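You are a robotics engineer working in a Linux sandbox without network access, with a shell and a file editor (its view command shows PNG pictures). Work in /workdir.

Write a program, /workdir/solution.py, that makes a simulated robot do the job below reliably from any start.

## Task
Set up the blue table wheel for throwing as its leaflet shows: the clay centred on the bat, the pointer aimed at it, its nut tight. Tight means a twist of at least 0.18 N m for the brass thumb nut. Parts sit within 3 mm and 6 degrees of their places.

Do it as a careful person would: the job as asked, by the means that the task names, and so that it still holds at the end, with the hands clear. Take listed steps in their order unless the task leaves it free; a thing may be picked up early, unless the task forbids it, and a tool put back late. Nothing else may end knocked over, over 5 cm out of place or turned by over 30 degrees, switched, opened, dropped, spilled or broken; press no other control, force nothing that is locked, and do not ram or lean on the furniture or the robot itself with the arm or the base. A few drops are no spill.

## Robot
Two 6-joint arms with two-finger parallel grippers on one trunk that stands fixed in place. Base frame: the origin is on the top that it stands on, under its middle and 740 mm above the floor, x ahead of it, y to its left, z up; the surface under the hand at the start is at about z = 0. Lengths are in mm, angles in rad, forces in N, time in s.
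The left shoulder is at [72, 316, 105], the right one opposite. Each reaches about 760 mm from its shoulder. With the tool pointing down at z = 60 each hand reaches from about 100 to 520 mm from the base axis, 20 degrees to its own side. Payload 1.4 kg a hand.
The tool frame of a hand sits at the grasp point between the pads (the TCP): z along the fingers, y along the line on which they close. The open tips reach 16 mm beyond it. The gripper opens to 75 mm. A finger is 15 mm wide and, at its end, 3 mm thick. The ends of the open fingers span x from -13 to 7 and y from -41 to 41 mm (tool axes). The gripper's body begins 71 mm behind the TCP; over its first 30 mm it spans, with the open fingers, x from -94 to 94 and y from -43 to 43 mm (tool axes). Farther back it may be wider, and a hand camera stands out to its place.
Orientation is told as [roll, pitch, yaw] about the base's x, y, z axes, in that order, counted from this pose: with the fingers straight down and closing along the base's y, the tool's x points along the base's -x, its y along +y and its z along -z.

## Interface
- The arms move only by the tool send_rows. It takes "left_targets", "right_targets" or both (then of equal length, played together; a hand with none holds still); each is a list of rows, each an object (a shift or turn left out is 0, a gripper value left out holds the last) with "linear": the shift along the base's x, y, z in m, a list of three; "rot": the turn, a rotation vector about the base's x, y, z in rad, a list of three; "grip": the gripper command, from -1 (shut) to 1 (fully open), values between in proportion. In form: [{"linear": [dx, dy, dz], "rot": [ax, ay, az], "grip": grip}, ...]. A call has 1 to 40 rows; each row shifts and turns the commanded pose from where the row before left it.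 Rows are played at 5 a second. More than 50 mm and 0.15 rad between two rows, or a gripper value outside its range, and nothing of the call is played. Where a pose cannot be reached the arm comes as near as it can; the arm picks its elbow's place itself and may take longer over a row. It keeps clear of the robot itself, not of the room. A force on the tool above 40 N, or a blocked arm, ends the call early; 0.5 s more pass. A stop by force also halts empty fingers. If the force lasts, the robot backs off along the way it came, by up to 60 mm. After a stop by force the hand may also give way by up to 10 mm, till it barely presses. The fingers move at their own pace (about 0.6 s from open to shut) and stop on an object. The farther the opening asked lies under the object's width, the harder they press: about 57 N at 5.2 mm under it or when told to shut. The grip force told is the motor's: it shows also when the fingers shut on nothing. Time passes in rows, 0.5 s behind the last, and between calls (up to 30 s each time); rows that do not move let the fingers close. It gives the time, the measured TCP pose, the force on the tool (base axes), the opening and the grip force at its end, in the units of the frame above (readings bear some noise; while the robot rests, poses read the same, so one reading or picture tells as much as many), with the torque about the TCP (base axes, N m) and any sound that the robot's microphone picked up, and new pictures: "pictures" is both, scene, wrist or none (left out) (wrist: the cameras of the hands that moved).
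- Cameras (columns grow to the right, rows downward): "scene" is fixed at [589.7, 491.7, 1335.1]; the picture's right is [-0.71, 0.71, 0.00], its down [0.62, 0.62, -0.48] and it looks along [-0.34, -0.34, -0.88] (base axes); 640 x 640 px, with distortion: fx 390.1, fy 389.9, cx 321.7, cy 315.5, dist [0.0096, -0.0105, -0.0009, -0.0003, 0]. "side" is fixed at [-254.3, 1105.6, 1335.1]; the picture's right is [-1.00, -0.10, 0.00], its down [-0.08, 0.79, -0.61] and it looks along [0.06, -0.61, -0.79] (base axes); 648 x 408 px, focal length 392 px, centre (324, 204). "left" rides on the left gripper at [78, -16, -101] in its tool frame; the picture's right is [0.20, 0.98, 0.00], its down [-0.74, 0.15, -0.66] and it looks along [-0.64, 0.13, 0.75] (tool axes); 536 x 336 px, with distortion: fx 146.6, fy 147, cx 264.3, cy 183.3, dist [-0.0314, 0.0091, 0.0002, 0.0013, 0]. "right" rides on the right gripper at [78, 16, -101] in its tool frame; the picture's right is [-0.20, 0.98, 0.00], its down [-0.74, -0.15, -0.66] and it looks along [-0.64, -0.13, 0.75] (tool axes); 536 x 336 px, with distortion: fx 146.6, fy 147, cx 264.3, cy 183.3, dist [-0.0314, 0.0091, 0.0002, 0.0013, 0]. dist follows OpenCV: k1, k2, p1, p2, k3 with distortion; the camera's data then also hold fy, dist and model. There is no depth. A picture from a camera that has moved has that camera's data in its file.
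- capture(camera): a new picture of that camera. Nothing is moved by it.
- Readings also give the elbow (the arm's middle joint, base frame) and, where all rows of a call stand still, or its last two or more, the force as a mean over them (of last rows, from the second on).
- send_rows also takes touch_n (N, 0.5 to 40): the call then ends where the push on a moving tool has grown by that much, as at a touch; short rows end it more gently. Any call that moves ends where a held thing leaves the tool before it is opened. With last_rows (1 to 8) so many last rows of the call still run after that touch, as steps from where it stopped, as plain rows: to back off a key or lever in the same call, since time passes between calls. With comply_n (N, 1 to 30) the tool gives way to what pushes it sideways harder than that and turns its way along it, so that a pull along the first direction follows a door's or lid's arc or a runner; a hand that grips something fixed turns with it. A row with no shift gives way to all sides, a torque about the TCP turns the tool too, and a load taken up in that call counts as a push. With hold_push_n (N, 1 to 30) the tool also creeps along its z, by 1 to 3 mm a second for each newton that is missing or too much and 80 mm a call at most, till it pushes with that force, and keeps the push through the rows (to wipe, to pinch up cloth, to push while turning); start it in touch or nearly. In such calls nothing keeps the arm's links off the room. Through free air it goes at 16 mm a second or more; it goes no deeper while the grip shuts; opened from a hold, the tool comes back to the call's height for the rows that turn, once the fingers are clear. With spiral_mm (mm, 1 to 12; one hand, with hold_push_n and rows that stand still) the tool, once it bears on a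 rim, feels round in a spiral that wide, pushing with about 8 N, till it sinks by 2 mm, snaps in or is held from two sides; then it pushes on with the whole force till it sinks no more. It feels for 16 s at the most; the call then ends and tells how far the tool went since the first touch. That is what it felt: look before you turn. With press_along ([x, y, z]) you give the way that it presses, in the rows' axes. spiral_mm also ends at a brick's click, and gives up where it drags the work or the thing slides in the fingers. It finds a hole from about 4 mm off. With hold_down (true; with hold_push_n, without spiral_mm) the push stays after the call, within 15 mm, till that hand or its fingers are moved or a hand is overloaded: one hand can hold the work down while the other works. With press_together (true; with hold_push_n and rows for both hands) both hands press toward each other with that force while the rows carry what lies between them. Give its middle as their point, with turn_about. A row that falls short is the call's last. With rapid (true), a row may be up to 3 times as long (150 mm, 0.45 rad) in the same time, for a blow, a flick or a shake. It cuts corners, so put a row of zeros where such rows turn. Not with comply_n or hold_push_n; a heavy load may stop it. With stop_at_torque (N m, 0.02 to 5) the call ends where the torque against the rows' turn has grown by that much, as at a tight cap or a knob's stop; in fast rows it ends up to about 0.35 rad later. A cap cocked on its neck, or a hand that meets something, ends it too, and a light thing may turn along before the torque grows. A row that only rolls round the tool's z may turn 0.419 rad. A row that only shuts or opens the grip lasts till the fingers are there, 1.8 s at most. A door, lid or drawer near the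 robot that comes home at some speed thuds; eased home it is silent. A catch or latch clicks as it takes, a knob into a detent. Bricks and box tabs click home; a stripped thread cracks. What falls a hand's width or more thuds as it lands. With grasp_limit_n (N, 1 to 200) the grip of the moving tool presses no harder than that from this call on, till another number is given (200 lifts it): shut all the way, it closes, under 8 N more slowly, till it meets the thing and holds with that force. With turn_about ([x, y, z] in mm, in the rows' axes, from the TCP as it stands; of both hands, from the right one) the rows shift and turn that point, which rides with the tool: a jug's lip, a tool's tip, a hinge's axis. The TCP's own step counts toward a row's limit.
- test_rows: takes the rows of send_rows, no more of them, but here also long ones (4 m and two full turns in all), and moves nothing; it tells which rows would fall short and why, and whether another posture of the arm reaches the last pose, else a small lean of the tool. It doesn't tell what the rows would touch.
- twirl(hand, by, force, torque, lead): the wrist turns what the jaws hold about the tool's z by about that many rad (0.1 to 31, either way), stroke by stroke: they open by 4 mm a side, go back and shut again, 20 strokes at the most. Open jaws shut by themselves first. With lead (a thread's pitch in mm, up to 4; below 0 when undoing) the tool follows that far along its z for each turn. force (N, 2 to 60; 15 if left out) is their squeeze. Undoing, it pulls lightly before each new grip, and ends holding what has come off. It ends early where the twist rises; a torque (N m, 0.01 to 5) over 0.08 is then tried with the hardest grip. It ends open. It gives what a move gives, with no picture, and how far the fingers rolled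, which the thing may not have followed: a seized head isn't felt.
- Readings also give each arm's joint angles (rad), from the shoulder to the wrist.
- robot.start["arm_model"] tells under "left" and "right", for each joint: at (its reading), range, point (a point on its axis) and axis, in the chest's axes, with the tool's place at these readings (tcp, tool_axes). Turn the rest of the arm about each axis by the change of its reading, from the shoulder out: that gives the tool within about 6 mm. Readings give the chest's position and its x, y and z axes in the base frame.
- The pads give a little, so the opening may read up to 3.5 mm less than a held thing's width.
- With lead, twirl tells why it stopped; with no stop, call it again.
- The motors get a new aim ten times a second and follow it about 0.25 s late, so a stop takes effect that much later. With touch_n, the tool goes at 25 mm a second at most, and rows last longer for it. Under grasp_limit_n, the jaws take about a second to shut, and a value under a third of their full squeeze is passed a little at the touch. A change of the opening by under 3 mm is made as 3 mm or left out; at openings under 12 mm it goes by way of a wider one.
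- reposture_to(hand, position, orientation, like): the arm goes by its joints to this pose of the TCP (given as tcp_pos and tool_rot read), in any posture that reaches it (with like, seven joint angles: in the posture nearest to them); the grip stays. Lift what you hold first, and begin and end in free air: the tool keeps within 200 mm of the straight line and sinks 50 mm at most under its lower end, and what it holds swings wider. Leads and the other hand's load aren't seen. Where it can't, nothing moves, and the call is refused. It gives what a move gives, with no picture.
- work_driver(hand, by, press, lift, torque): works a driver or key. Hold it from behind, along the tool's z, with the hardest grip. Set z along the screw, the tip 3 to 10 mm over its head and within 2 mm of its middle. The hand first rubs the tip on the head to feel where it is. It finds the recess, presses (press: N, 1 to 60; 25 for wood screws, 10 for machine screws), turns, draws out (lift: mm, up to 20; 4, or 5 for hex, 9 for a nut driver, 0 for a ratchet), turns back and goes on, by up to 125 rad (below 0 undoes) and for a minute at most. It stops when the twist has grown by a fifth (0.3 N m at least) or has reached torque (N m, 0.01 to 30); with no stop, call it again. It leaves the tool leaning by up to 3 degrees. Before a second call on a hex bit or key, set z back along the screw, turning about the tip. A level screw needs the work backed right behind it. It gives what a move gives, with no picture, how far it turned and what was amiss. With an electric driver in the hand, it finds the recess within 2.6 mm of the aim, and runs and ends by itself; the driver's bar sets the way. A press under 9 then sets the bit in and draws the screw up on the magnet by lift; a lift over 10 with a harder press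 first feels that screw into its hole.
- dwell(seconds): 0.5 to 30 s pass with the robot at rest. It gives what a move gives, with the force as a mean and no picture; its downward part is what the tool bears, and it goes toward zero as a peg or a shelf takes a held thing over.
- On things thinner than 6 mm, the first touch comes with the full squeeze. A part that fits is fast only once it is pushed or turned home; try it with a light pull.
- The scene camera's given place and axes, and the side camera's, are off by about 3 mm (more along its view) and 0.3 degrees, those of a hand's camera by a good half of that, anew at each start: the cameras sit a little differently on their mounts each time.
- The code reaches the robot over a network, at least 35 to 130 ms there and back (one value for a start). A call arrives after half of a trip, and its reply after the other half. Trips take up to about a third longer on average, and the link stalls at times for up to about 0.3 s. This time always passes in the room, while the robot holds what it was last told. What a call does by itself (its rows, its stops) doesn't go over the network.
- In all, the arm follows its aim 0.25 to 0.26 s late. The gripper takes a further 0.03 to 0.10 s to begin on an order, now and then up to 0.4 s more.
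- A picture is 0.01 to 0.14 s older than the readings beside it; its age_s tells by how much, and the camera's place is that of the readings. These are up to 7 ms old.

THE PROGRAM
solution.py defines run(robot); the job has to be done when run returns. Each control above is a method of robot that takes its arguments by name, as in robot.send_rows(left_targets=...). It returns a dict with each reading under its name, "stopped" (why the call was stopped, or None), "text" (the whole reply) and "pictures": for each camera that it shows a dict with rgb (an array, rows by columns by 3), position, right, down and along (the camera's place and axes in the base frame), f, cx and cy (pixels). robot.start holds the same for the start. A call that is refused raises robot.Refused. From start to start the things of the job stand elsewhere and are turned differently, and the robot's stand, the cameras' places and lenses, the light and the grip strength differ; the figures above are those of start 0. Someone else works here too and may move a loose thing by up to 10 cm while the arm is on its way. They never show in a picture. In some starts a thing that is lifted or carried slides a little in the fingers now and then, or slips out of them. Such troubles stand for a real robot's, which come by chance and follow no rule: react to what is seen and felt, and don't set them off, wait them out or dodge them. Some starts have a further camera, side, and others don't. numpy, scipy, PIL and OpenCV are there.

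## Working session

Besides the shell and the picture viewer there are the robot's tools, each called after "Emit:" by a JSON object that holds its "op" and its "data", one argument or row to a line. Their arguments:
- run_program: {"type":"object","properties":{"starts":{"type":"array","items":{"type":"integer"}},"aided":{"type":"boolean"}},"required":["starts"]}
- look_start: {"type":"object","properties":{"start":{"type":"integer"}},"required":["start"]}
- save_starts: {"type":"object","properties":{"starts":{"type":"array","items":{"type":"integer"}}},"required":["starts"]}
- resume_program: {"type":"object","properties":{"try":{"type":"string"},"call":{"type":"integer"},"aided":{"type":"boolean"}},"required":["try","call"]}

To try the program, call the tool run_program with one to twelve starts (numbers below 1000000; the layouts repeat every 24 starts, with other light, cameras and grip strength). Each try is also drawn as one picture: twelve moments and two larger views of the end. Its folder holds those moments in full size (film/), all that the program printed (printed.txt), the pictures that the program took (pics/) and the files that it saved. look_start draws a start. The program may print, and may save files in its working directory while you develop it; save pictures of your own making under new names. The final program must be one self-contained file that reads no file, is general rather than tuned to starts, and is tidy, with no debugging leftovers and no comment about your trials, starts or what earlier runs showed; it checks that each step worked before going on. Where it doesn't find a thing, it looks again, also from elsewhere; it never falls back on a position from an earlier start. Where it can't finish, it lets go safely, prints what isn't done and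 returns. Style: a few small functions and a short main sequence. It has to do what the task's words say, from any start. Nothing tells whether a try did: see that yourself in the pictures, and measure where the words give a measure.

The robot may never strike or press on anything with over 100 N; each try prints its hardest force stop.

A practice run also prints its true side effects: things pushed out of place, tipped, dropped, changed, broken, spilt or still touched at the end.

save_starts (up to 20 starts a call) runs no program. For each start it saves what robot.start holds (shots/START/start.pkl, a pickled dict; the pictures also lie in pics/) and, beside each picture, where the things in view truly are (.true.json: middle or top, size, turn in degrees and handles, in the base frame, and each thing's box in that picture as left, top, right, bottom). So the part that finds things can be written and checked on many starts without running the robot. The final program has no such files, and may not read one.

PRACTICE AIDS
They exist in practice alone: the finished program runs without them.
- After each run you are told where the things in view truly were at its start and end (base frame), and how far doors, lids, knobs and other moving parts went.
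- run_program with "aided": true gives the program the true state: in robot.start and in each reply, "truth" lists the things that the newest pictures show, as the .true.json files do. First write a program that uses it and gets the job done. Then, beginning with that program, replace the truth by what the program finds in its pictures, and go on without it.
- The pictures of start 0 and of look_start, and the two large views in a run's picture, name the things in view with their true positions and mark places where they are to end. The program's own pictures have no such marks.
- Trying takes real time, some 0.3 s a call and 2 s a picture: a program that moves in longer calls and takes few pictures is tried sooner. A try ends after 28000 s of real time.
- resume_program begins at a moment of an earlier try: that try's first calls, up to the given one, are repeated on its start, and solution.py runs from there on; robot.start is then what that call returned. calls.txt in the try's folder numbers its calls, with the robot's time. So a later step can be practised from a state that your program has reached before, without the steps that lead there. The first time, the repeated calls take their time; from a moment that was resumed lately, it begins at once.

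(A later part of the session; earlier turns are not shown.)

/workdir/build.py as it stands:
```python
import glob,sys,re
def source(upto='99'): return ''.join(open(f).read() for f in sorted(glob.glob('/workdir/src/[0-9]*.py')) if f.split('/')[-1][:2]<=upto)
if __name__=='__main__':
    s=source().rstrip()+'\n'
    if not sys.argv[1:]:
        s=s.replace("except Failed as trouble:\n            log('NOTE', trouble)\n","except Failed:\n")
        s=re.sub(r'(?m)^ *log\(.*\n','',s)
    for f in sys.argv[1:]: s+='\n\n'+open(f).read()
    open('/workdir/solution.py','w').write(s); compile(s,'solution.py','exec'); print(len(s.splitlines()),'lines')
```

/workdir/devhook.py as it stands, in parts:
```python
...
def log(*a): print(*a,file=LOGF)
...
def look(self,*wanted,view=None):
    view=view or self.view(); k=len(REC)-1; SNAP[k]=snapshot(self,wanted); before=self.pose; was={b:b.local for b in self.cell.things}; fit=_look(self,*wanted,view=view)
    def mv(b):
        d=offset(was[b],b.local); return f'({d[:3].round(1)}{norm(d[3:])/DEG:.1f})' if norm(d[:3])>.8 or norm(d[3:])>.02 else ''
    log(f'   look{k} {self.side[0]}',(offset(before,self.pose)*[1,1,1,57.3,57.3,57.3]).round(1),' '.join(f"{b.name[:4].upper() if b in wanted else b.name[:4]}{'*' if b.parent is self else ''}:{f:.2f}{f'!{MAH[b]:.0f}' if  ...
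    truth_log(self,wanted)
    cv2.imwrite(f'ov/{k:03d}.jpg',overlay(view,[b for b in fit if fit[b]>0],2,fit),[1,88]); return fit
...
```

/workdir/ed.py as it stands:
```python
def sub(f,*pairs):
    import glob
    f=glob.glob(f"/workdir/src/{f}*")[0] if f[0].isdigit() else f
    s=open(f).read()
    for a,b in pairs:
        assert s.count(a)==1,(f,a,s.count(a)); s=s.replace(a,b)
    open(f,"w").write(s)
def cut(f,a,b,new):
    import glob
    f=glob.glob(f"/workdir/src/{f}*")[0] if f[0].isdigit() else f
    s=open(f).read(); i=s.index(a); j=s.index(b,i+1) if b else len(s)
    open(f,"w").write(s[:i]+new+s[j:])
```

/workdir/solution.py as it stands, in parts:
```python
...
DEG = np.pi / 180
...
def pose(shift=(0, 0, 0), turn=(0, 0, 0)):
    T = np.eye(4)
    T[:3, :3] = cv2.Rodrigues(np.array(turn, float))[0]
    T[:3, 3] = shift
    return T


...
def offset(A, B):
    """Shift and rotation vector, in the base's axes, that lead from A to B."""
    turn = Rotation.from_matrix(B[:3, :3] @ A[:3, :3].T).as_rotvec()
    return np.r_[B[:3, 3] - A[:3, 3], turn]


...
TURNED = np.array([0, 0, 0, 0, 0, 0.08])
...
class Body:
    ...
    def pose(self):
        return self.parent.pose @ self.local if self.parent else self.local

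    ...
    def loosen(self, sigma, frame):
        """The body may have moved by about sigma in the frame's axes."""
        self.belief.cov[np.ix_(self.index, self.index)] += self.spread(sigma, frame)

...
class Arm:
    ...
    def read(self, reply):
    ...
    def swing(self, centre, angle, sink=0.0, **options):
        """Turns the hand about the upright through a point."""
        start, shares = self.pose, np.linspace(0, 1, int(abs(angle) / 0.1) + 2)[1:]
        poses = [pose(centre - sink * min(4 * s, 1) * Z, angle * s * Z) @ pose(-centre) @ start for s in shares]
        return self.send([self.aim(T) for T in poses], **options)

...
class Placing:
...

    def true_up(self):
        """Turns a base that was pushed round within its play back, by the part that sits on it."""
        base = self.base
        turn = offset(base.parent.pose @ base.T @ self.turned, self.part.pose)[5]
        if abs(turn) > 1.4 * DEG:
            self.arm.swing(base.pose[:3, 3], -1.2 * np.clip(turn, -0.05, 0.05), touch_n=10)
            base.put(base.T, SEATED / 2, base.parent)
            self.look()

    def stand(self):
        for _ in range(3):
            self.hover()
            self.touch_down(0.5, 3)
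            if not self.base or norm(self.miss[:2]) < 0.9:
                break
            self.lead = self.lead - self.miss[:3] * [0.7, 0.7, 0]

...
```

```bash
cd /workdir; cat src/60_arm.py; cat src/50_vision.py
```

```text
# ------------------------------------------------------------------- the arms

PLAY = np.array([0.003, 0.0016, 0.0016, 0.003, 0.003, 0.0035])
# Joint offsets, sag for each N m, play, and the shift and turn of the arm's foot and of its tool.
MODEL_MEAN = np.r_[[0] * 6, [0, 0.0008, 0.0012, 0.004, 0.013, -0.015], [0] * 6, [2, 0, -1.5, 0, -0.015, 0], [0] * 6]
MODEL_SIGMA = np.r_[[0.008, 0.01, 0.012, 0.045, 0.035, 0.04], [0.001, 0.0008, 0.0012, 0.005, 0.007, 0.015], PLAY,
                    [2, 2, 3, 0.005, 0.008, 0.003], [2, 2, 2, 0.006, 0.006, 0.012]]
NO_LOAD = (0, 0, 0), 0.0


def rows_along(poses, grip):
    rows = [offset(A, B) for A, B in zip(poses, poses[1:])]
    return [dict(linear=list(v[:3] / 1000), rot=list(v[3:]), **({} if grip is None else {'grip': grip})) for v in rows]


def grip_for(opening):
    return None if opening is None else float(np.clip(opening / 37.5 - 1, -1, 1))


def least_gap(points, solids):
    return min([points[:, 2].min()] + [solid.gap(place(to_solid, points)).min() for to_solid, _, solid in solids])


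def room(balls, solids, spare=0.0):
    """The least gap from the balls to the table, the solids and another arm's bulk, as a share of the gap that they need."""
    points, size, need = balls[:, :3], balls[:, 3], 0.5 + balls[:, 3] / 3 + spare
    least = ((points[:, 2] - size) / need).min()
    for entry in solids:
        if isinstance(entry, np.ndarray):
            gap = (cdist(points, entry[:, :3]) - entry[:, 3]).min(1) - np.where(size > 0, 65, 30)
            least = min(least, ((gap - size) / need).min())
            continue
        to_solid, middle, solid = entry
        near = norm(points - middle, axis=1) < solid.radius + size + need
        if near.any():
            least = min(least, ((solid.gap(place(to_solid, points[near])) - size[near]) / need[near]).min())
    return min(least, 1.0)


class Arm:
    """An arm and its hand. Its pose is where the tool truly is, its reading what the motors tell."""

    def __init__(self, cell, side):
        self.cell, self.side, self.belief = cell, side, cell.belief
        self.chain = Chain(1 if side == 'right' else -1)
        self.index = self.belief.add(MODEL_SIGMA)
        self.plays = itertools.cycle([self.belief.add(PLAY) for _ in range(5)] + [self.index[12:18]])
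        self.hold, self.payload, self.q, self.balked = None, NO_LOAD, np.zeros(6), []
        self.fingers = {s: Body(self.belief, np.eye(4), parent=self, shape=FINGERS[s], name='finger') for s in FINGERS}
        self.palm = Body(self.belief, np.eye(4), parent=self, shape=PALM, name='palm')
        self.read(cell.robot.start)
        self.assume_errors()
        picture = cell.robot.start['pictures'][side]
        camera = pose(picture['position'])
        camera[:3, :3] = Rotation.from_matrix(np.transpose([picture[k] for k in ('right', 'down', 'along')])).as_matrix()
        self.camera = Body(self.belief, inv(self.reading) @ camera, [1.7] * 3 + [0.003] * 3, self)
        self.gain, self.parked = gain_for(picture), self.bulk(self.lookout(-25 * self.chain.sign))

    def assume_errors(self):
        """The joints' offsets turn the tool by some degrees, but shift it only a little where it starts."""
        screws, A = self.chain.screws(self.frames), np.eye(30)
        A[18:21, :6] = np.cross(self.reading[:3, 3], screws[3:].T).T - screws[:3]
        self.belief.mean[self.index] = MODEL_MEAN
        self.belief.cov[np.ix_(self.index, self.index)] = A * MODEL_SIGMA ** 2 @ A.T

    def read(self, reply):
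        self.reading = pose(reply[self.side + '_tcp_pos'], Rotation.from_euler('xyz', reply[self.side + '_tool_rot']).as_rotvec()) @ DOWN
        self.opening, self.force = reply[self.side + '_grip_width'], np.array(reply[self.side + '_contact_force'])
        self.twist = reply[self.side + '_wrist_torque'][2]
        q, _ = self.chain.joints(self.reading)
        self.belief.fade(self.index[12:18], np.exp(-np.abs(q - self.q) / 0.15), PLAY)
        self.q, self.frames = q, self.chain.frames(q)
        self.loads = self.chain.loads(self.frames, self.payload)
        for side, finger in self.fingers.items():
            finger.T = pose(side * self.opening / 2 * Y)

    def true_pose(self, q, loads):
        offsets, sag, play, foot, tip = self.belief.mean[self.index].reshape(5, 6)
        return step(foot) @ self.chain.frames(q + offsets + sag * loads + play)[6] @ step(tip)

    @property
    def pose(self):
        return self.true_pose(self.q, self.loads)

    def jacobian(self):
        J, screws = np.zeros((6, len(self.belief.mean))), self.chain.screws(self.frames)
        J[:, self.index] = np.hstack([screws, screws * self.loads, screws, np.eye(6), adjoint(self.pose)])
        return J

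    def aim(self, T):
        """The reading at which the tool truly is at T."""
        A = T
        for _ in range(3):
            q, _ = self.chain.joints(A)
            frames = self.chain.frames(q)
            A = frames[6] @ inv(self.true_pose(q, self.chain.loads(frames, self.payload))) @ T
        return A

    def nearest(self, T):
        """The reading for the true pose T, turned as far as the joints' stops demand."""
        return self.chain.within_range(self.aim(self.chain.within_range(T)))

    def balls(self, frames=None, T=None, opening=None):
        """Balls that fill the arm and its hand, as they are or with the tool at T."""
        frames, T = (self.frames, self.pose) if frames is None else (frames, T)
        hand = place_balls(T, hand_balls(round(self.opening if opening is None else opening), self.chain.sign))
        return np.vstack([hand] + [place_balls(frames[k], balls) for k, balls in ARM_BALLS.items()])

    def lookout(self, azimuth, out=0.0):
        """The frames with the hand high over the top and its camera looking down."""
        return self.chain.frames(np.array([self.chain.sign * azimuth * DEG, out, 1.35 - out, 1.4, np.pi / 2, 0]))

    def bulk(self, frames):
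        """Balls that the other arm keeps out of when this one stands so."""
        upper_arm = place_balls(frames[1], np.array([(0, 0, z, 40 if z > 0 else 62) for z in range(-80, 300, 68)]))
        return np.vstack([self.balls(frames, frames[6], 75)[-17:], upper_arm])

    @property
    def other(self):
        return next(arm for arm in self.cell.arms if arm is not self)

    @property
    def held(self):
        return [thing for thing in self.cell.things if thing.parent is self]

    def posture(self, T):
        """The joint angles for a true pose, and how far they and their readings are from the limits."""
        q, margin = self.chain.joints(T)
        return q, min(margin + 0.02, self.chain.joints(self.aim(T))[1]) if -0.02 < margin < 0.25 else margin

    def ease(self, T, opening, solids):
        """How well the arm can stand with its tool at T: 1 is in comfort, below 0 not at all."""
        q, margin = self.posture(T)
        if margin < 0.03:
            return margin - 0.03
        balls = self.balls(self.chain.frames(q), T, opening)
        camera, palm = norm((place(T, np.array([self.camera.T[:3, 3], (-44, 0, -75)])) - self.chain.links[0])[:, :2], axis=1)
        off_foot = min(max(0.1, camera / 50 - 1.7), (palm - 140) / 25)
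        ease = min((margin - 0.03) / 0.15, off_foot, room(balls, solids + [self.other.parked]))
        return ease * 0.3 ** sum(apart(T, other) < 20 for other in self.balked)

    def travel(self, T, opening=None):
        """Goes to the true pose T in an arc by the joints, clear of everything."""
        for _ in range(3):
            stopped = self.send([self.chain.frames(q)[6] for q in self.route(T, opening)[1:]], opening)['stopped']
            if norm(offset(self.pose, T)[:3]) < 18:
                return
            if stopped:
                break
        self.balked.append(T)
        raise Failed(f'the {self.side} arm was held up on its way ({stopped or "out of reach"})')

    def route(self, T, opening):
        """The lowest arc that has room."""
        solids, best = self.cell.solids(self.held) + [self.other.bulk(self.other.frames)], (-np.inf, None)
        for knots in self.detours(self.nearest(T)):
            path = self.arc(knots)
            best = max(best, (self.clearance(path, opening, solids), path), key=lambda b: b[0])
            if best[0] > 0.85:
                break
        if best[0] < -0.1:
            self.balked.append(T)
            raise Failed(f'no clear way for the {self.side} arm')
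        log('   route', round(best[0], 2), max(self.chain.frames(q)[6][2, 3] for q in best[1]).round())
        return best[1]

    def detours(self, reading):
        """Fours of postures that span ever higher ways to a reading: first over both ends, then with the arm drawn in."""
        chance, (goal, _) = np.random.default_rng(0), self.chain.joints(reading)
        for rise in np.linspace(0, 300, 50):
            over = [self.chain.joints(lifted(T, rise * chance.uniform(0.3, 1)))[0] for T in (self.reading, reading)]
            yield np.array([self.q, *over, goal])
        for rise in np.linspace(0.2, 1.6, 100):
            high = np.r_[chance.uniform([-0.7, 0.7, 1.0], [0.3, 1.3, 1.4]), np.pi / 2]
            knots = self.q + np.outer([0, *chance.uniform([0, 0.7], [0.3, 1]), 1], goal - self.q)
            knots[1:3, 1:5] += rise * chance.uniform(0.3, 1, (2, 1)) * (high - knots[1:3, 1:5])
            yield knots

    def arc(self, knots):
        """Postures along the curve that four postures span, a row apart, slow at both ends."""
        def curve(n):
            t = np.linspace(0, 1, n + 1)[:, None]
            t = t - 0.7 * np.sin(2 * np.pi * t) / (2 * np.pi)
            blend = np.hstack([(1 - t) ** 3, 3 * t * (1 - t) ** 2, 3 * t * t * (1 - t), t ** 3])
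            return (blend @ knots).clip(np.minimum(LOWER + 0.13, ends.min(0)), np.maximum(UPPER - 0.13, ends.max(0)))
        ends = knots[::3].clip(LOWER + 0.02, UPPER - 0.02)
        poses = [self.chain.frames(q)[6] for q in curve(12)]
        steps = np.array([offset(A, B) for A, B in zip(poses, poses[1:])])
        return curve(int(12 * max(norm(steps[:, :3], axis=1).max() / 40, norm(steps[:, 3:], axis=1).max() / 0.125)) + 2)

    def clearance(self, path, opening, solids):
        """The room for the arm and its load along a path; it needs more, the farther it is from the ends."""
        frames = [self.chain.frames(q) for q in path]
        load = [np.c_[place(part.local, part.shape.points), np.zeros(len(part.shape.points))] for part in self.held]
        balls, spare = [], []
        for row, (q, F) in enumerate(zip(path[1:], frames[1:])):
            T = self.true_pose(q, self.chain.loads(F, self.payload))
            away = min(apart(F[6], end[6]) for end in (frames[0], frames[-1]))
            balls.append(np.vstack([self.balls(F, T, opening if row > 1 else None)] + [place_balls(T, b) for b in load]))
            spare.append(np.full(len(balls[-1]), min(0.35 * away, 20)))
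        return room(np.vstack(balls), solids, np.concatenate(spare))

    def call(self, control, **options):
        reply = getattr(self.cell.robot, control)(**options)
        for arm in self.cell.arms:
            arm.read(reply)
        return reply

    def send(self, readings, opening=None, **options):
        """Goes through these readings, a row to each; gives the last reply."""
        rows = rows_along([self.reading, *readings], grip_for(opening))
        for k in range(0, len(rows), 40):
            reply = self.call('send_rows', **{self.side + '_targets': rows[k:k + 40]}, **options)
            if self.held and (self.opening < self.hold.grasp.width / 2 or 'left the tool' in (reply['stopped'] or '')):
                raise Lost(self.held[0], 'slipped out of the fingers')
            if reply['stopped']:
                break
        return reply

    def move(self, T, opening=None, pace=25, **options):
        """Goes straight to the true pose T, by pace mm a row."""
        v = offset(self.reading, self.nearest(T))
        n = int(max(norm(v[:3]) / pace, norm(v[3:]) / 0.12)) + 1
        return self.send([shifted(self.reading, v * (k + 1) / n) for k in range(n)], opening, **options)

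    def reach(self, T, within=0.7, **options):
        """Moves to T and takes up what the soft joints leave undone, unless something is in the way."""
        for share in (1, 0.7, 0.6, 0.6, 0.5):
            way = norm(offset(self.pose, T)[:3])
            stopped = self.move(between(self.pose, T, share), **options)['stopped']
            left = offset(self.pose, T)
            if stopped or norm(left[:3]) > max(7, 0.7 * way) or norm(left * [1, 1, 0.6, 40, 40, 40]) < within:
                break

    def swing(self, centre, angle, sink=0.0, **options):
        """Turns the hand about the upright through a point."""
        start, shares = self.pose, np.linspace(0, 1, int(abs(angle) / 0.1) + 2)[1:]
        poses = [pose(centre - sink * min(4 * s, 1) * Z, angle * s * Z) @ pose(-centre) @ start for s in shares]
        return self.send([self.aim(T) for T in poses], **options)

    def grip(self, opening, **options):
        return self.send([self.reading], opening, **options)

    def frozen(self):
        """The camera, the palm and the fingers, tied to the present posture."""
        still, bodies = copy.copy(self), [copy.copy(body) for body in (self.camera, self.palm, *self.fingers.values())]
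        for body in bodies:
            body.parent = still
        return bodies

    def view(self, picture=None):
        picture = picture or self.grip(None, pictures='wrist')['pictures'][self.side]
        (camera, *hand), others = self.frozen(), self.other.balls()
        return View(picture, self.gain, camera, hand + self.other.frozen()[2:], self.cell.things, others[others[:, 3] > 8])

    def snapshot(self, *wanted):
        """Looks, and gives the view for later use; it keeps the joints' present play to itself."""
        view = self.view()
        self.look(*wanted, view=view)
        self.index = np.r_[self.index[:12], next(self.plays), self.index[18:]]
        self.belief.fade(self.index[12:18], 0, PLAY)
        return view

    def look(self, *wanted, view=None):
        """Takes a picture and learns from all that it shows; gives how well each thing fits."""
        view = view or self.view()
        if self.opening > 60 and not self.held:
            for finger in view.hand[1:3]:
                view.observe(finger)
        eye = self.camera.pose[:3, 3]
        near = [b for b in self.cell.things if b not in wanted and norm(b.pose[:3, 3] - eye) < 450 + b.shape.radius]
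        fits = {body: view.observe(body, body in wanted) for body in [*wanted, *near]}
        for part in self.held:
            if part.name == 'post' and fits[part] > THERE and (fall := view.run_out(part)) > 3:
                log('NOTE ran out', fall)
                part.T = part.T @ pose(-fall * Z)
                part.loosen([0, 0, fall / 2, 0, 0, 0], part.pose)
                part.loosen(*part.slack)
                fits[part] = view.observe(part)
        return fits


# --------------------------------------------------------------------- vision

SEEN = 0.35   # the least share of a thing's edges that must be found in a picture
THERE = 0.45  # the share that shows it to be still in its place
FOUND = 0.51  # and to be in a new one; a large thing needs more
SWELL = 1.0   # by how many pixels blur may move an outline
BLURS = (8, 8, 5, 3, 2, 2, 1)


def gradients(image):
    return [cv2.Sobel(np.float32(image), -1, *order, scale=1 / 8) for order in ((1, 0), (0, 1))]


def gain_for(picture):
    """The factor that brings a camera's edges to a standard strength."""
    return float(70 / np.percentile(norm(np.dstack(gradients(picture['rgb'])), axis=2), 98))


def unhidden(eye, points, bodies):
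    """Which of the points none of the bodies hides from the eye."""
    seen = np.ones(len(points), bool)
    for body in bodies:
        to_body = inv(body.pose)
        seen[seen] = ~body.shape.hides(place(to_body, eye), place(to_body, points[seen]))
    return seen


def search(sights, T, moves, doubt, blurs=BLURS):
    """Breeds from some motions of a body at T the one that brings its edges onto those in the pictures."""
    chance, firm = np.random.default_rng(0), inv(doubt)
    sights = [(view, E[::len(E) // 120 + 1]) for view, E in sights if len(E)]
    stiffness = sum(view.stiffness(E, T) for view, E in sights) / len(sights)
    for r in blurs:
        score = sum(view.nearness(E, T, moves, r) for view, E in sights) / len(sights) - 0.003 * (moves @ firm * moves).sum(1)
        best = moves[np.argsort(-score)[:60]]
        spread = np.linalg.cholesky(inv(4 * firm + stiffness / (0.3 * r) ** 2))
        moves = np.vstack([best, np.repeat(best, 14, 0) + chance.normal(size=(840, 6)) @ spread.T])
    return score.max(), best[0]


class Match(NamedTuple):
    fit: float      # the share of the edges in sight that were found
    support: float  # how many these are
    pose: np.ndarray
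    move: np.ndarray
    information: np.ndarray
    pull: np.ndarray


class View:
    """A picture, with the camera's body and the things that may block its sight."""

    def __init__(self, picture, gain, camera, hand, things, balls):
        self.gain, self.camera, self.hand, self.things, self.balls = gain, camera, hand, things, balls
        self.image = picture['rgb'].astype(np.float32)
        self.size = np.array(self.image.shape[1::-1])
        self.focal = np.array([picture['f'], picture.get('fy', picture['f'])])
        self.centre = np.array([picture['cx'], picture['cy']])
        self.dist = [float(k) for k in picture.get('dist', np.zeros(5))]
        self.unexplained, self.tinted = np.ones((2, *self.image.shape[:2]), np.float32)

    def pixels(self, points):
        """Where points, given in the camera's frame, lie in the picture."""
        depth = np.maximum(points[..., 2], 1e-3)
        x, y = (points[..., 0] / depth).clip(-3, 3), (points[..., 1] / depth).clip(-3, 3)
        k1, k2, p1, p2, k3 = self.dist
        r = np.minimum(x * x + y * y, 5)
        gain = 1 + r * (k1 + r * (k2 + r * k3))
        return np.stack([x * gain + 2 * p1 * x * y + p2 * (r + 2 * x * x),
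                         y * gain + p1 * (r + 2 * y * y) + 2 * p2 * x * y], -1) * self.focal + self.centre

    def index(self, uv):
        return tuple(np.int32(uv[..., k] + 0.5).clip(0, self.size[k] - 1) for k in (1, 0))

    def covers(self, uv):
        return ((uv > 2) & (uv < self.size - 3)).all(-1)

    def in_sight(self, body, points):
        """Which of the points, given in the base frame, are in the picture and not hidden by another body."""
        camera = self.camera.pose
        Q = place(inv(camera), points)
        seen = self.covers(self.pixels(Q)) & (Q[:, 2] > 20)
        for ball in self.balls[norm(self.balls[:, :3] - camera[:3, 3], axis=1) < norm(Q, axis=1).max(initial=0) + 40]:
            seen &= ~crosses(camera[:3, 3], points, ball[:3], ball[3])
        seen[seen] = unhidden(camera[:3, 3], points[seen], [other for other in self.hand + self.things if other is not body])
        return seen

    def edges(self, body, T, alone=False):
        """The creases and outlines that are in sight with the body at T."""
        E, eye = body.shape.edges, place(inv(T), self.camera.pose[:3, 3])
        rays = eye - E[:, :3]
        E = E[((E[:, 6:9] * E[:, 9:]).sum(1) < 0.6) | ((rays * E[:, 6:9]).sum(1) * (rays * E[:, 9:]).sum(1) < 0)]
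        E = E if alone else E[self.in_sight(body, place(T, E[:, :3]))]
        return E[~body.shape.hides(eye, E[:, :3])] if body.shape.grow < 0 else E

    def project(self, E, T):
        """The edges' pixels, normals and weights, and how a motion of their body shifts the pixels."""
        T = inv(self.camera.pose) @ T
        Q = place(T, E[:, :3])
        uv = self.pixels(Q)
        along = self.pixels(Q + E[:, 3:6] @ T[:3, :3].T) - uv
        slope = np.stack([(self.pixels(Q + 0.1 * axis) - uv) * 10 for axis in T[:3, :3].T], 2)
        return (uv, unit(along) @ [[0, 1], [-1, 0]], np.minimum(norm(along, axis=1), 2.5) / 2.5,
                np.concatenate([slope, np.cross(E[:, None, :3], slope)], 2))

    def edge_maps(self):
        """For each blur and each of eight directions: how near each pixel is to such an edge."""
        gx, gy = gradients(self.image * self.gain)
        xx, xy, yy = [(a * b).sum(2) for a, b in ((gx, gx), (gx, gy), (gy, gy))]
        power = [c * c * xx + 2 * c * s * xy + s * s * yy for c, s in np.float32([np.cos(turns(16)), np.sin(turns(16))]).T[:8]]
        strength = [self.unexplained * self.tinted * p / (p + 50) * (p / (xx + yy + 1)) ** 3 for p in power]
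        return {r: np.array([cv2.GaussianBlur(cv2.dilate(s, np.ones((r | 1, r | 1))), (0, 0), r / 2) -
                             0.6 * cv2.blur(cv2.dilate(s, np.ones((r | 1, r | 1))), (31, 31)) for s in strength], np.float16)
                for r in set(BLURS)}

    def blank_known(self):
        """Keeps the known things' edges, and all of those that have none, out of the edge maps."""
        for body in self.things:
            self.unexplained[self.index(self.project(self.edges(body, body.pose), body.pose)[0])] = 0
            for solid in body.shape.solids * (not len(body.shape.edges)):
                Q = place(inv(self.camera.pose) @ body.pose, solid.edges[:, :3])
                Q = Q[Q[:, 2] > 0.35 * np.abs(Q[:, :2]).max(1)]
                if len(Q):
                    cv2.fillConvexPoly(self.unexplained, cv2.convexHull(np.int32(self.pixels(Q))), 0)
        self.unexplained = cv2.erode(self.unexplained, np.ones((4, 4)))

    def stiffness(self, E, T):
        """The mean square by which a motion of the body shifts its edges across themselves."""
        _, across, weight, J = self.project(E, T)
        J = np.einsum('ni,nij->nj', across, J)
        return J.T * weight @ J / weight.sum()

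    def nearness(self, E, T, moves, blur):
        """For each motion of the body: how near its edges come to like ones in the picture."""
        weight, T = self.project(E, T)[2], inv(self.camera.pose) @ T
        turned = np.float32(Rotation.from_rotvec(-moves[:, 3:]).as_matrix() @ T[:3, :3].T)
        Q = np.float32(E[:, :3]) @ turned + np.float32(place(T, moves[:, None, :3]))
        uv = self.pixels(Q)
        along = self.pixels(Q + np.float32(E[:, 3:6]) @ turned) - uv
        way = np.int32(np.arctan2(along[..., 1], along[..., 0]) * 8 / np.pi + 12.5) % 8
        return (self.edge_maps[blur][(way, *self.index(uv))] * self.covers(uv)) @ weight / weight.sum()

    def nearest_edge(self, uv, across, reach):
        """The distance across to the likeliest edge at each pixel, and the edge's strength."""
        s = np.arange(-reach.max() - 1, reach.max() + 1.1, 0.5)
        grid, along = uv[:, None] + across[:, None] * s[:, None], across[:, None, ::-1] * [1, -1]
        profile = sum(cv2.remap(self.image, np.float32(grid + k * along), None, cv2.INTER_CUBIC,
                                borderMode=cv2.BORDER_REPLICATE) for k in (-0.9, 0, 0.9)) / 3
        slope = norm(profile[:, 2:] - profile[:, :-2], axis=2) * self.gain
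        a, b, c = slope[:, :-2], slope[:, 1:-1], slope[:, 2:]
        where = s[2:-2] + 0.25 * (c - a) / np.maximum(2 * b - a - c, 1e-6)
        b = b * ((b > a) & (b >= c) & (np.abs(where) < reach[:, None]))
        best = np.arange(len(uv)), (np.minimum(b, 25) * np.exp(-(s[2:-2] / reach[:, None]) ** 2)).argmax(1)
        return where[best] * (b[best] > 0), b[best] ** 2 / (b[best] ** 2 + 100)

    def refine(self, body, move, doubt, reaches):
        """Fits the body to the nearest edges, starting from a motion of it."""
        for k, reach in enumerate(reaches):
            T = body.pose @ step(move)
            if k % 4 == 0:
                E = self.edges(body, T)
            if len(E) < 6:
                return Match(0.0, 0.0, T, move, np.zeros((6, 6)), np.zeros(6))
            uv, across, length, J = self.project(E, T)
            J = np.einsum('ni,nij->nj', across, J)
            reach = 1.6 + np.minimum(2.5 * np.sqrt((J @ doubt * J).sum(1)), reach)
            miss, strength = self.nearest_edge(uv, across, reach)
            length, strength = length * (self.unexplained[self.index(uv)] + 1e-3), strength * self.tinted[self.index(uv)]
            weight = length * strength / ((0.3 * reach) ** 2 + miss ** 2)
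            # Blur makes a thing look stouter or slimmer, which must not be taken for its distance.
            swell = (unit(J[:, :3]) * unit(E[:, 6:9] + E[:, 9:])).sum(1)
            J = J - np.outer(swell, swell * weight @ J) / (swell ** 2 @ weight + 1 / SWELL ** 2)
            information, pull = J.T * weight @ J, J.T * weight @ miss
            last, move = move, np.linalg.solve(inv(doubt) + information, pull + information @ move)
        fit = np.average(strength * (np.abs(miss) < 0.9), weights=length)
        # Errors that many edges share set a floor under what one picture can tell.
        ray, size = place(inv(T), self.camera.pose[:3, 3]) - body.shape.middle, norm(uv.std(0)) + 1
        floor = np.diag([0.08 ** 2] * 3 + [(0.15 / size) ** 2] * 3)
        floor[:3, :3] += np.outer(ray, ray) * (0.25 / size) ** 2
        A = adjoint(pose(body.shape.middle)) * max(1, 0.75 / (fit + 0.01)) ** 3
        soften = inv(np.eye(6) + information @ A @ floor @ A.T)
        return Match(fit, fit * length.sum(), T, last, soften @ information, soften @ pull)

    def match(self, body, thorough):
        """The best fit near the body's pose; a thorough one also tries farther off."""
        A = body.motion_against(self.camera)
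        doubt = A @ body.belief.cov @ A.T + 1e-4 * np.diag(SURPRISE ** 2)
        best = self.refine(body, np.zeros(6), doubt, (8, 6, 4, 3, 2, 1, 0.5, 0))
        if thorough and 0 < best.fit < 0.85:
            doubt = 2 * doubt + body.spread(*body.slack)
            moves = np.random.default_rng(0).normal(size=(2000, 6)) @ np.linalg.cholesky(doubt).T
            _, move = search([(self, self.edges(body, body.pose))], body.pose, moves, doubt)
            other = self.refine(body, move, doubt, (2, 2, 1, 1, 0.5, 0))
            if other.support > best.support + 18 * body.held and other.fit > best.fit + (0.15 if body.held else 0.04):
                if body.parent and other.fit > best.fit + 0.15:
                    body.loosen(*body.slack)
                return other
        return best

    def run_out(self, post):
        """How far the post has slid along itself. Only its foot tells: the first step in colour down its plain face."""
        (x, y, _), (z, aside) = place(inv(post.pose), self.camera.pose[:3, 3]), np.mgrid[20:-70:-1, -3:4]
        face = place(post.pose @ spin(np.arctan2(y, x)), np.stack([np.full(z.shape, 6), aside, z], -1))
        uv = np.float32(self.pixels(place(inv(self.camera.pose), face)))
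        colours = self.gain * cv2.remap(self.image, uv, None, cv2.INTER_LINEAR).mean(1)
        slope = norm(np.gradient(colours, axis=0), axis=1) / (norm(np.gradient(uv[:, 3], axis=0), axis=1) + 1e-3)
        foot = z[((slope > 8) & (slope > np.roll(slope, -1))).argmax(), 0]
        return (1.7 - foot) * self.in_sight(post, face[:20, 3]).all()

    def observe(self, body, thorough=False, match=None):
        """Corrects the belief by the body's edges; gives the share of them that fits."""
        match, belief = match or self.match(body, thorough), body.belief
        if match.fit > SEEN:
            prior, seen = belief.mean.copy(), inv(self.camera.pose) @ match.pose
            for _ in range(3):
                A = body.motion_against(self.camera)
                gain = belief.cov @ A.T @ inv(np.eye(6) + match.information @ A @ belief.cov @ A.T)
                error = offset(np.eye(4), inv(body.pose) @ self.camera.pose @ seen) + A @ (belief.mean - prior)
                belief.mean = prior + gain @ (match.pull + match.information @ error)
            cov = belief.cov - gain @ match.information @ A @ belief.cov
            belief.cov = (cov + cov.T) / 2
        return match.fit
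```

```bash
cd /workdir; grep -n -i -A6 "bat" src/20_shapes.py | head -60; grep -n -i "bat" src/75_grasps.py src/70_cell.py; grep -n -B14 -A14 "TRUE" runs/072_start4802/log.txt | cut -c1-260
```

```text
148:    'bat': Shape(disc(78, 0, 9, 13.2, 50.2, 6.85)),
149-    'rack': Shape(Solid(block(70, 22, 0, 30)), Solid(block(6, 6, 30, 114, x=45))),
150-    'bare rack': Shape(Solid(block(70, 22, 0, 30), block(6.5, 6.5, 4, 30, x=45), *[rod(3.5, 10, 30, x, sides=12) for x in (-50, -5)])),
151-    'pin': Shape(Solid(lathe([(6, 0), (6, 8.5), (4.5, 10)])), Solid(rod(3, -12, 0, sides=16))),
152-    'ball': Shape(Solid(lathe([(21, 0), (21.8, 0.45), (24.3, 4.1), (25.5, 8.2), (26, 13)] +
153-                              [(26 * np.cos(e), 20.4 + 23.8 * np.sin(e)) for e in np.linspace(0, 1.45, 10)], sides=32))),
154-    'post': Shape(Solid(block(6, 6, 1.7, 110.3)), Solid(block(4, 4, 110.3, 122.5)), Solid(rod(2.8, 122.5, 136, sides=16))),
src/75_grasps.py:72:    'bat': Kind(grasps(around((69.5, 0, 9), 2, np.pi / 2) + around((-69.5, 0, 9), 2, np.pi / 2), 17, 7.5, range(-5, 56, 5), 15),
src/70_cell.py:36:    'bat': Looks((-0.3, 0.6, -0.16), (1, 0.3, 0.3), 9, turns(18) / 2, (28, 0)),
src/70_cell.py:148:                        for name in ('wheel', 'head', 'pan', 'pan', 'bat', 'rack', 'pointer', 'ball', 'nut')]
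src/70_cell.py:186:        if part.name == 'bat' and part.pose[2, 3] > 20:
257-175 t317.2 r n1 {'grasp_limit_n': 200} at [ 427.9 -107.1   46.9] want [0. 0. 0.] lag [-0.1 -0.4 -0.9] F [1.8 0.8 1.6] M [-0.13, 0.04, 0.0] w 16.7 52.6  
258-176 t318.4 r n3  at [ 425.4 -107.7   59.7] want [ 0.4  0.2 16.7] lag [-2.5 -0.6 -3.4] F [ 0.2 -0.6 -2.5] M [0.01, 0.1, -0.01] w 16.7 53.0  
259-177 t319.2 r n1  at [ 424.9 -108.4   74.4] want [ 0.1 -0.1 15. ] lag [-0.5 -0.6 -0.3] F [-0.2 -0.3 -2.6] M [-0.02, 0.08, -0.01] w 16.7 52.9  
260-   look178 r [ 0.2  0.   0.4  0.1 -0.   0.1] BAT*:0.72([-2.8  0.1  1.3]2.5) whee:0.77 head:0.74 pan:0.71 pan:0.90 rest:0.38
261-   route 1.0 206.0
262-179 t325.0 r n19  at [308.2 121.  159. ] want [-119.8  233.1   89.2] lag [ 0.1 -1.6 -0.6] F [ 2.4  2.9 -0.4] M [-0.01, 0.08, 0.0] w 16.7 53.2  
263-   look180 r [ 0.9 -0.5 -0.2 -0.   0.   0.1] BAT*:0.77 HEAD:0.75 whee:0.63 pan:0.73 pan:0.92 pin:0.53
264-181 t327.1 r n2 {'touch_n': 15} at [308.3 122.1 154.4] want [-0.8  2.  -4.9] lag [-0.3 -0.2  0.8] F [3.  2.1 0.5] M [-0.04, 0.11, 0.02] w 16.7 52.9  
265-   look182 r [ 0.4 -0.2 -0.1 -0.   0.1 -0.1] BAT*:0.78 HEAD:0.80 whee:0.59 pan:0.75 pan:0.91 pin:0.37
266-183 t329.2 r n2 {'touch_n': 15} at [308.3 121.6 147.2] want [-0.2  0.4 -6.3] lag [-0.2 -0.6 -0.5] F [ 1.7  3.5 -0.4] M [0.01, 0.12, -0.01] w 16.7 53.2  
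267-   look184 r [-0.1  0.3  0.1  0.1  0.   0.1] BAT*:0.77 HEAD:0.80 whee:0.62 pan:0.71 pan:0.91
268-185 t332.9 r n9 {'touch_n': np.int64(5)} at [309.1 122.2 132.8] want [  0.    0.7 -17.3] lag [ 0.6 -0.2  2.9] F [-1.7 -0.6 -1. ] M [-0.07, 0.0, -0.01] w 16.7 53.2 stopped in row 9 (right hand): the force on the tool changed by as much as was asked; the com
269-   look186 r [-0.8  0.4  0.9  0.1 -0.   0.1] BAT*:0.79 HEAD:0.69 whee:0.48 pan:0.69 pan:0.92 pin:0.96 pin:0.81
270-   left [-0.09  0.55  0.14]
271:   TRUE -0.1363252194710123
272-   SEAT [-0.09  0.55  0.14 -0.2  -0.32  0.35]
273-187 t335.0 r n1  at [308.9 123.5 135.7] want [0. 0. 0.] lag [0.4 0.8 1.4] F [-0.3 -2.7 -1. ] M [-0.04, -0.03, -0.02] w 31.9 0.1  
274-188 t336.3 r n4  at [309.  123.8 167.4] want [ 0.4 -0.4 31.9] lag [ 0.   0.2 -0. ] F [-2.2 -2.4 -2.8] M [0.01, -0.02, -0.01] w 31.9 0.0  
275-   look189 r [ 0.  -0.2  0.4  0.  -0.   0. ] BAT:0.75 HEAD:0.59 whee:0.64 pan:0.70 pan:0.93 pin:0.97 pin:0.65
276-   FREE [-0.17  0.6   0.01 -0.03 -0.49  0.38]
277-STEP clay
278-PLAN ball right 0.79 False [ -3.9  -3.9  27.8 -54.3 131.   19.7]
279-   route 1.0 182.0
280-190 t345.0 r n32  at [ 270.3 -284.8   76.8] want [ -33.1 -413.   -92.1] lag [-0.6 -0.8 -0.4] F [ 0.6 -0.1  0.2] M [0.01, 0.04, 0.01] w 75.1 0.0  
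281-   look191 r [-0.7 -1.2 -0.  -0.1  0.1  0. ] BALL:0.48([ 0.2  0.  -0.1]1.2) whee:0.73 pan:0.63 pan:0.48 rest:0.71 rack:0.73!5 nut:0.47
282-192 t346.8 r n1 {'touch_n': 10} at [ 270.5 -284.3   76.8] want [1.4 2.3 0.9] lag [-0.7 -0.6 -0.7] F [ 1.1 -1.2  0.9] M [0.01, -0.01, -0.03] w 75.1 0.1  
283-   look193 r [-0.1 -0.7  0.2 -0.   0.  -0.1] BALL:0.39 whee:0.75 pan:0.36 pan:0.57 rest:0.68 rack:0.70 nut:0.59
284-NOTE the ball is not where it was
285-   route 1.0 187.0
```

View /workdir/runs/071_start4802/film.png

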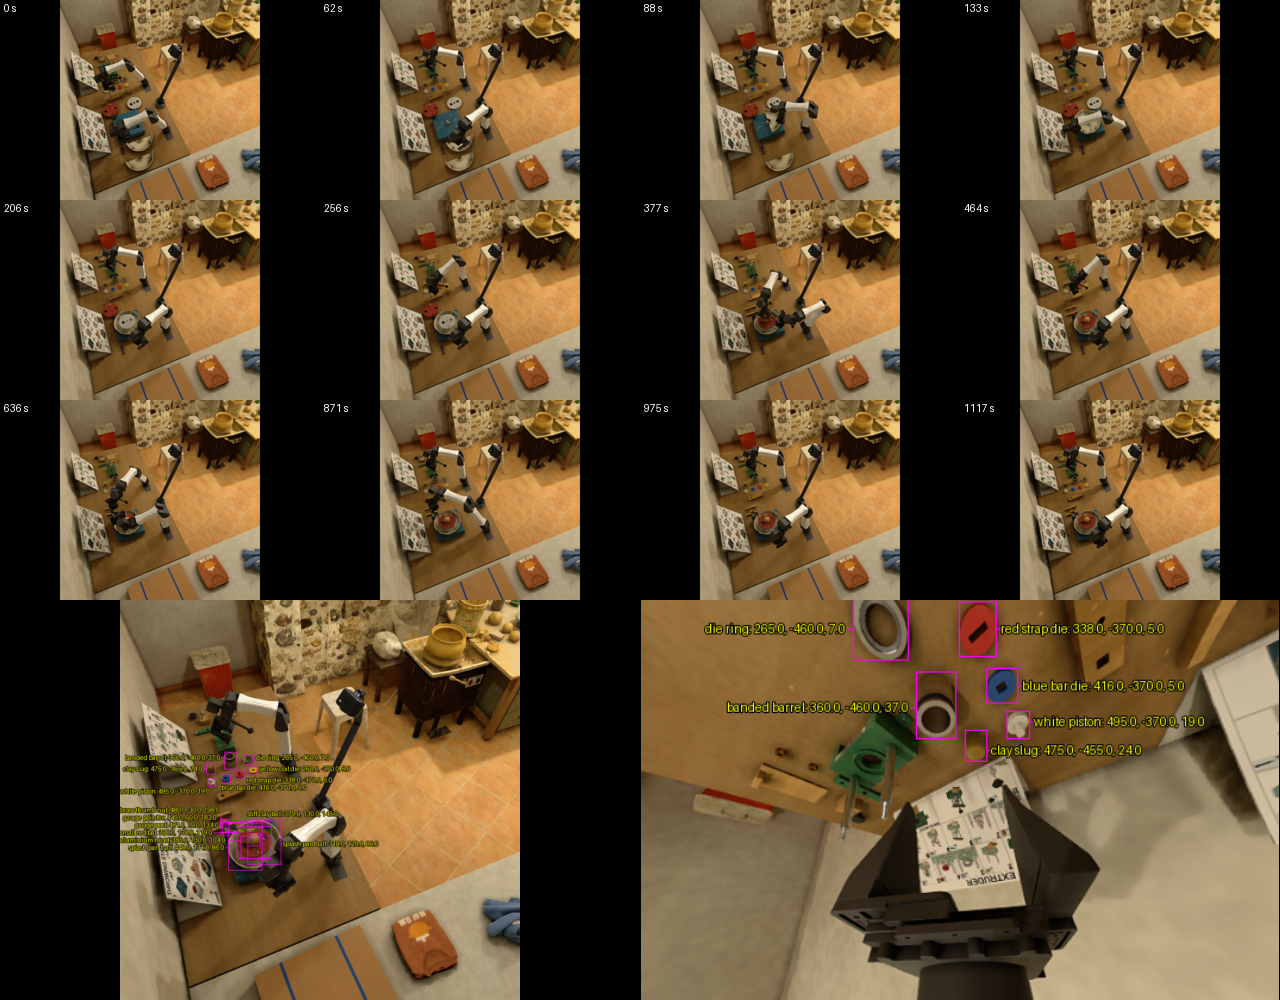

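```bash
cd /workdir; python - <<'E'
from ed import *
cut('80','    def true_up(self):','    def stand(self):','''    def twist(self):
        """How far the part stands turned from its place; it may have turned in the fingers and taken its base along."""
        for body in (self.part, self.base):
            body.loosen(TURNED / 2, body.pose)
        self.look()
        log('   TRUE', offset(self.base.parent.pose @ self.base.T @ self.turned, self.part.pose)[5] / DEG, offset(self.base.T, self.base.local)[5] / DEG)
        return offset(self.base.parent.pose @ self.base.T @ self.turned, self.part.pose)[5]

    def true_up(self):
        """Turns a base that was pushed round within its play back, by the part that sits on it."""
        for _ in range(3):
            if abs(turn := self.twist()) < 1.4 * DEG:
                break
            self.arm.swing(self.base.pose[:3, 3], -1.2 * np.clip(turn, -0.05, 0.05), touch_n=10)

''')
E
python build.py devhook.py; wc -l solution.py; python -c "import ast;ast.parse(open('solution.py').read())"; df -h /workdir | tail -1
```

```text
2146 lines
2146 solution.py
/dev/vda        252G  6.9G   75G   9% /
```

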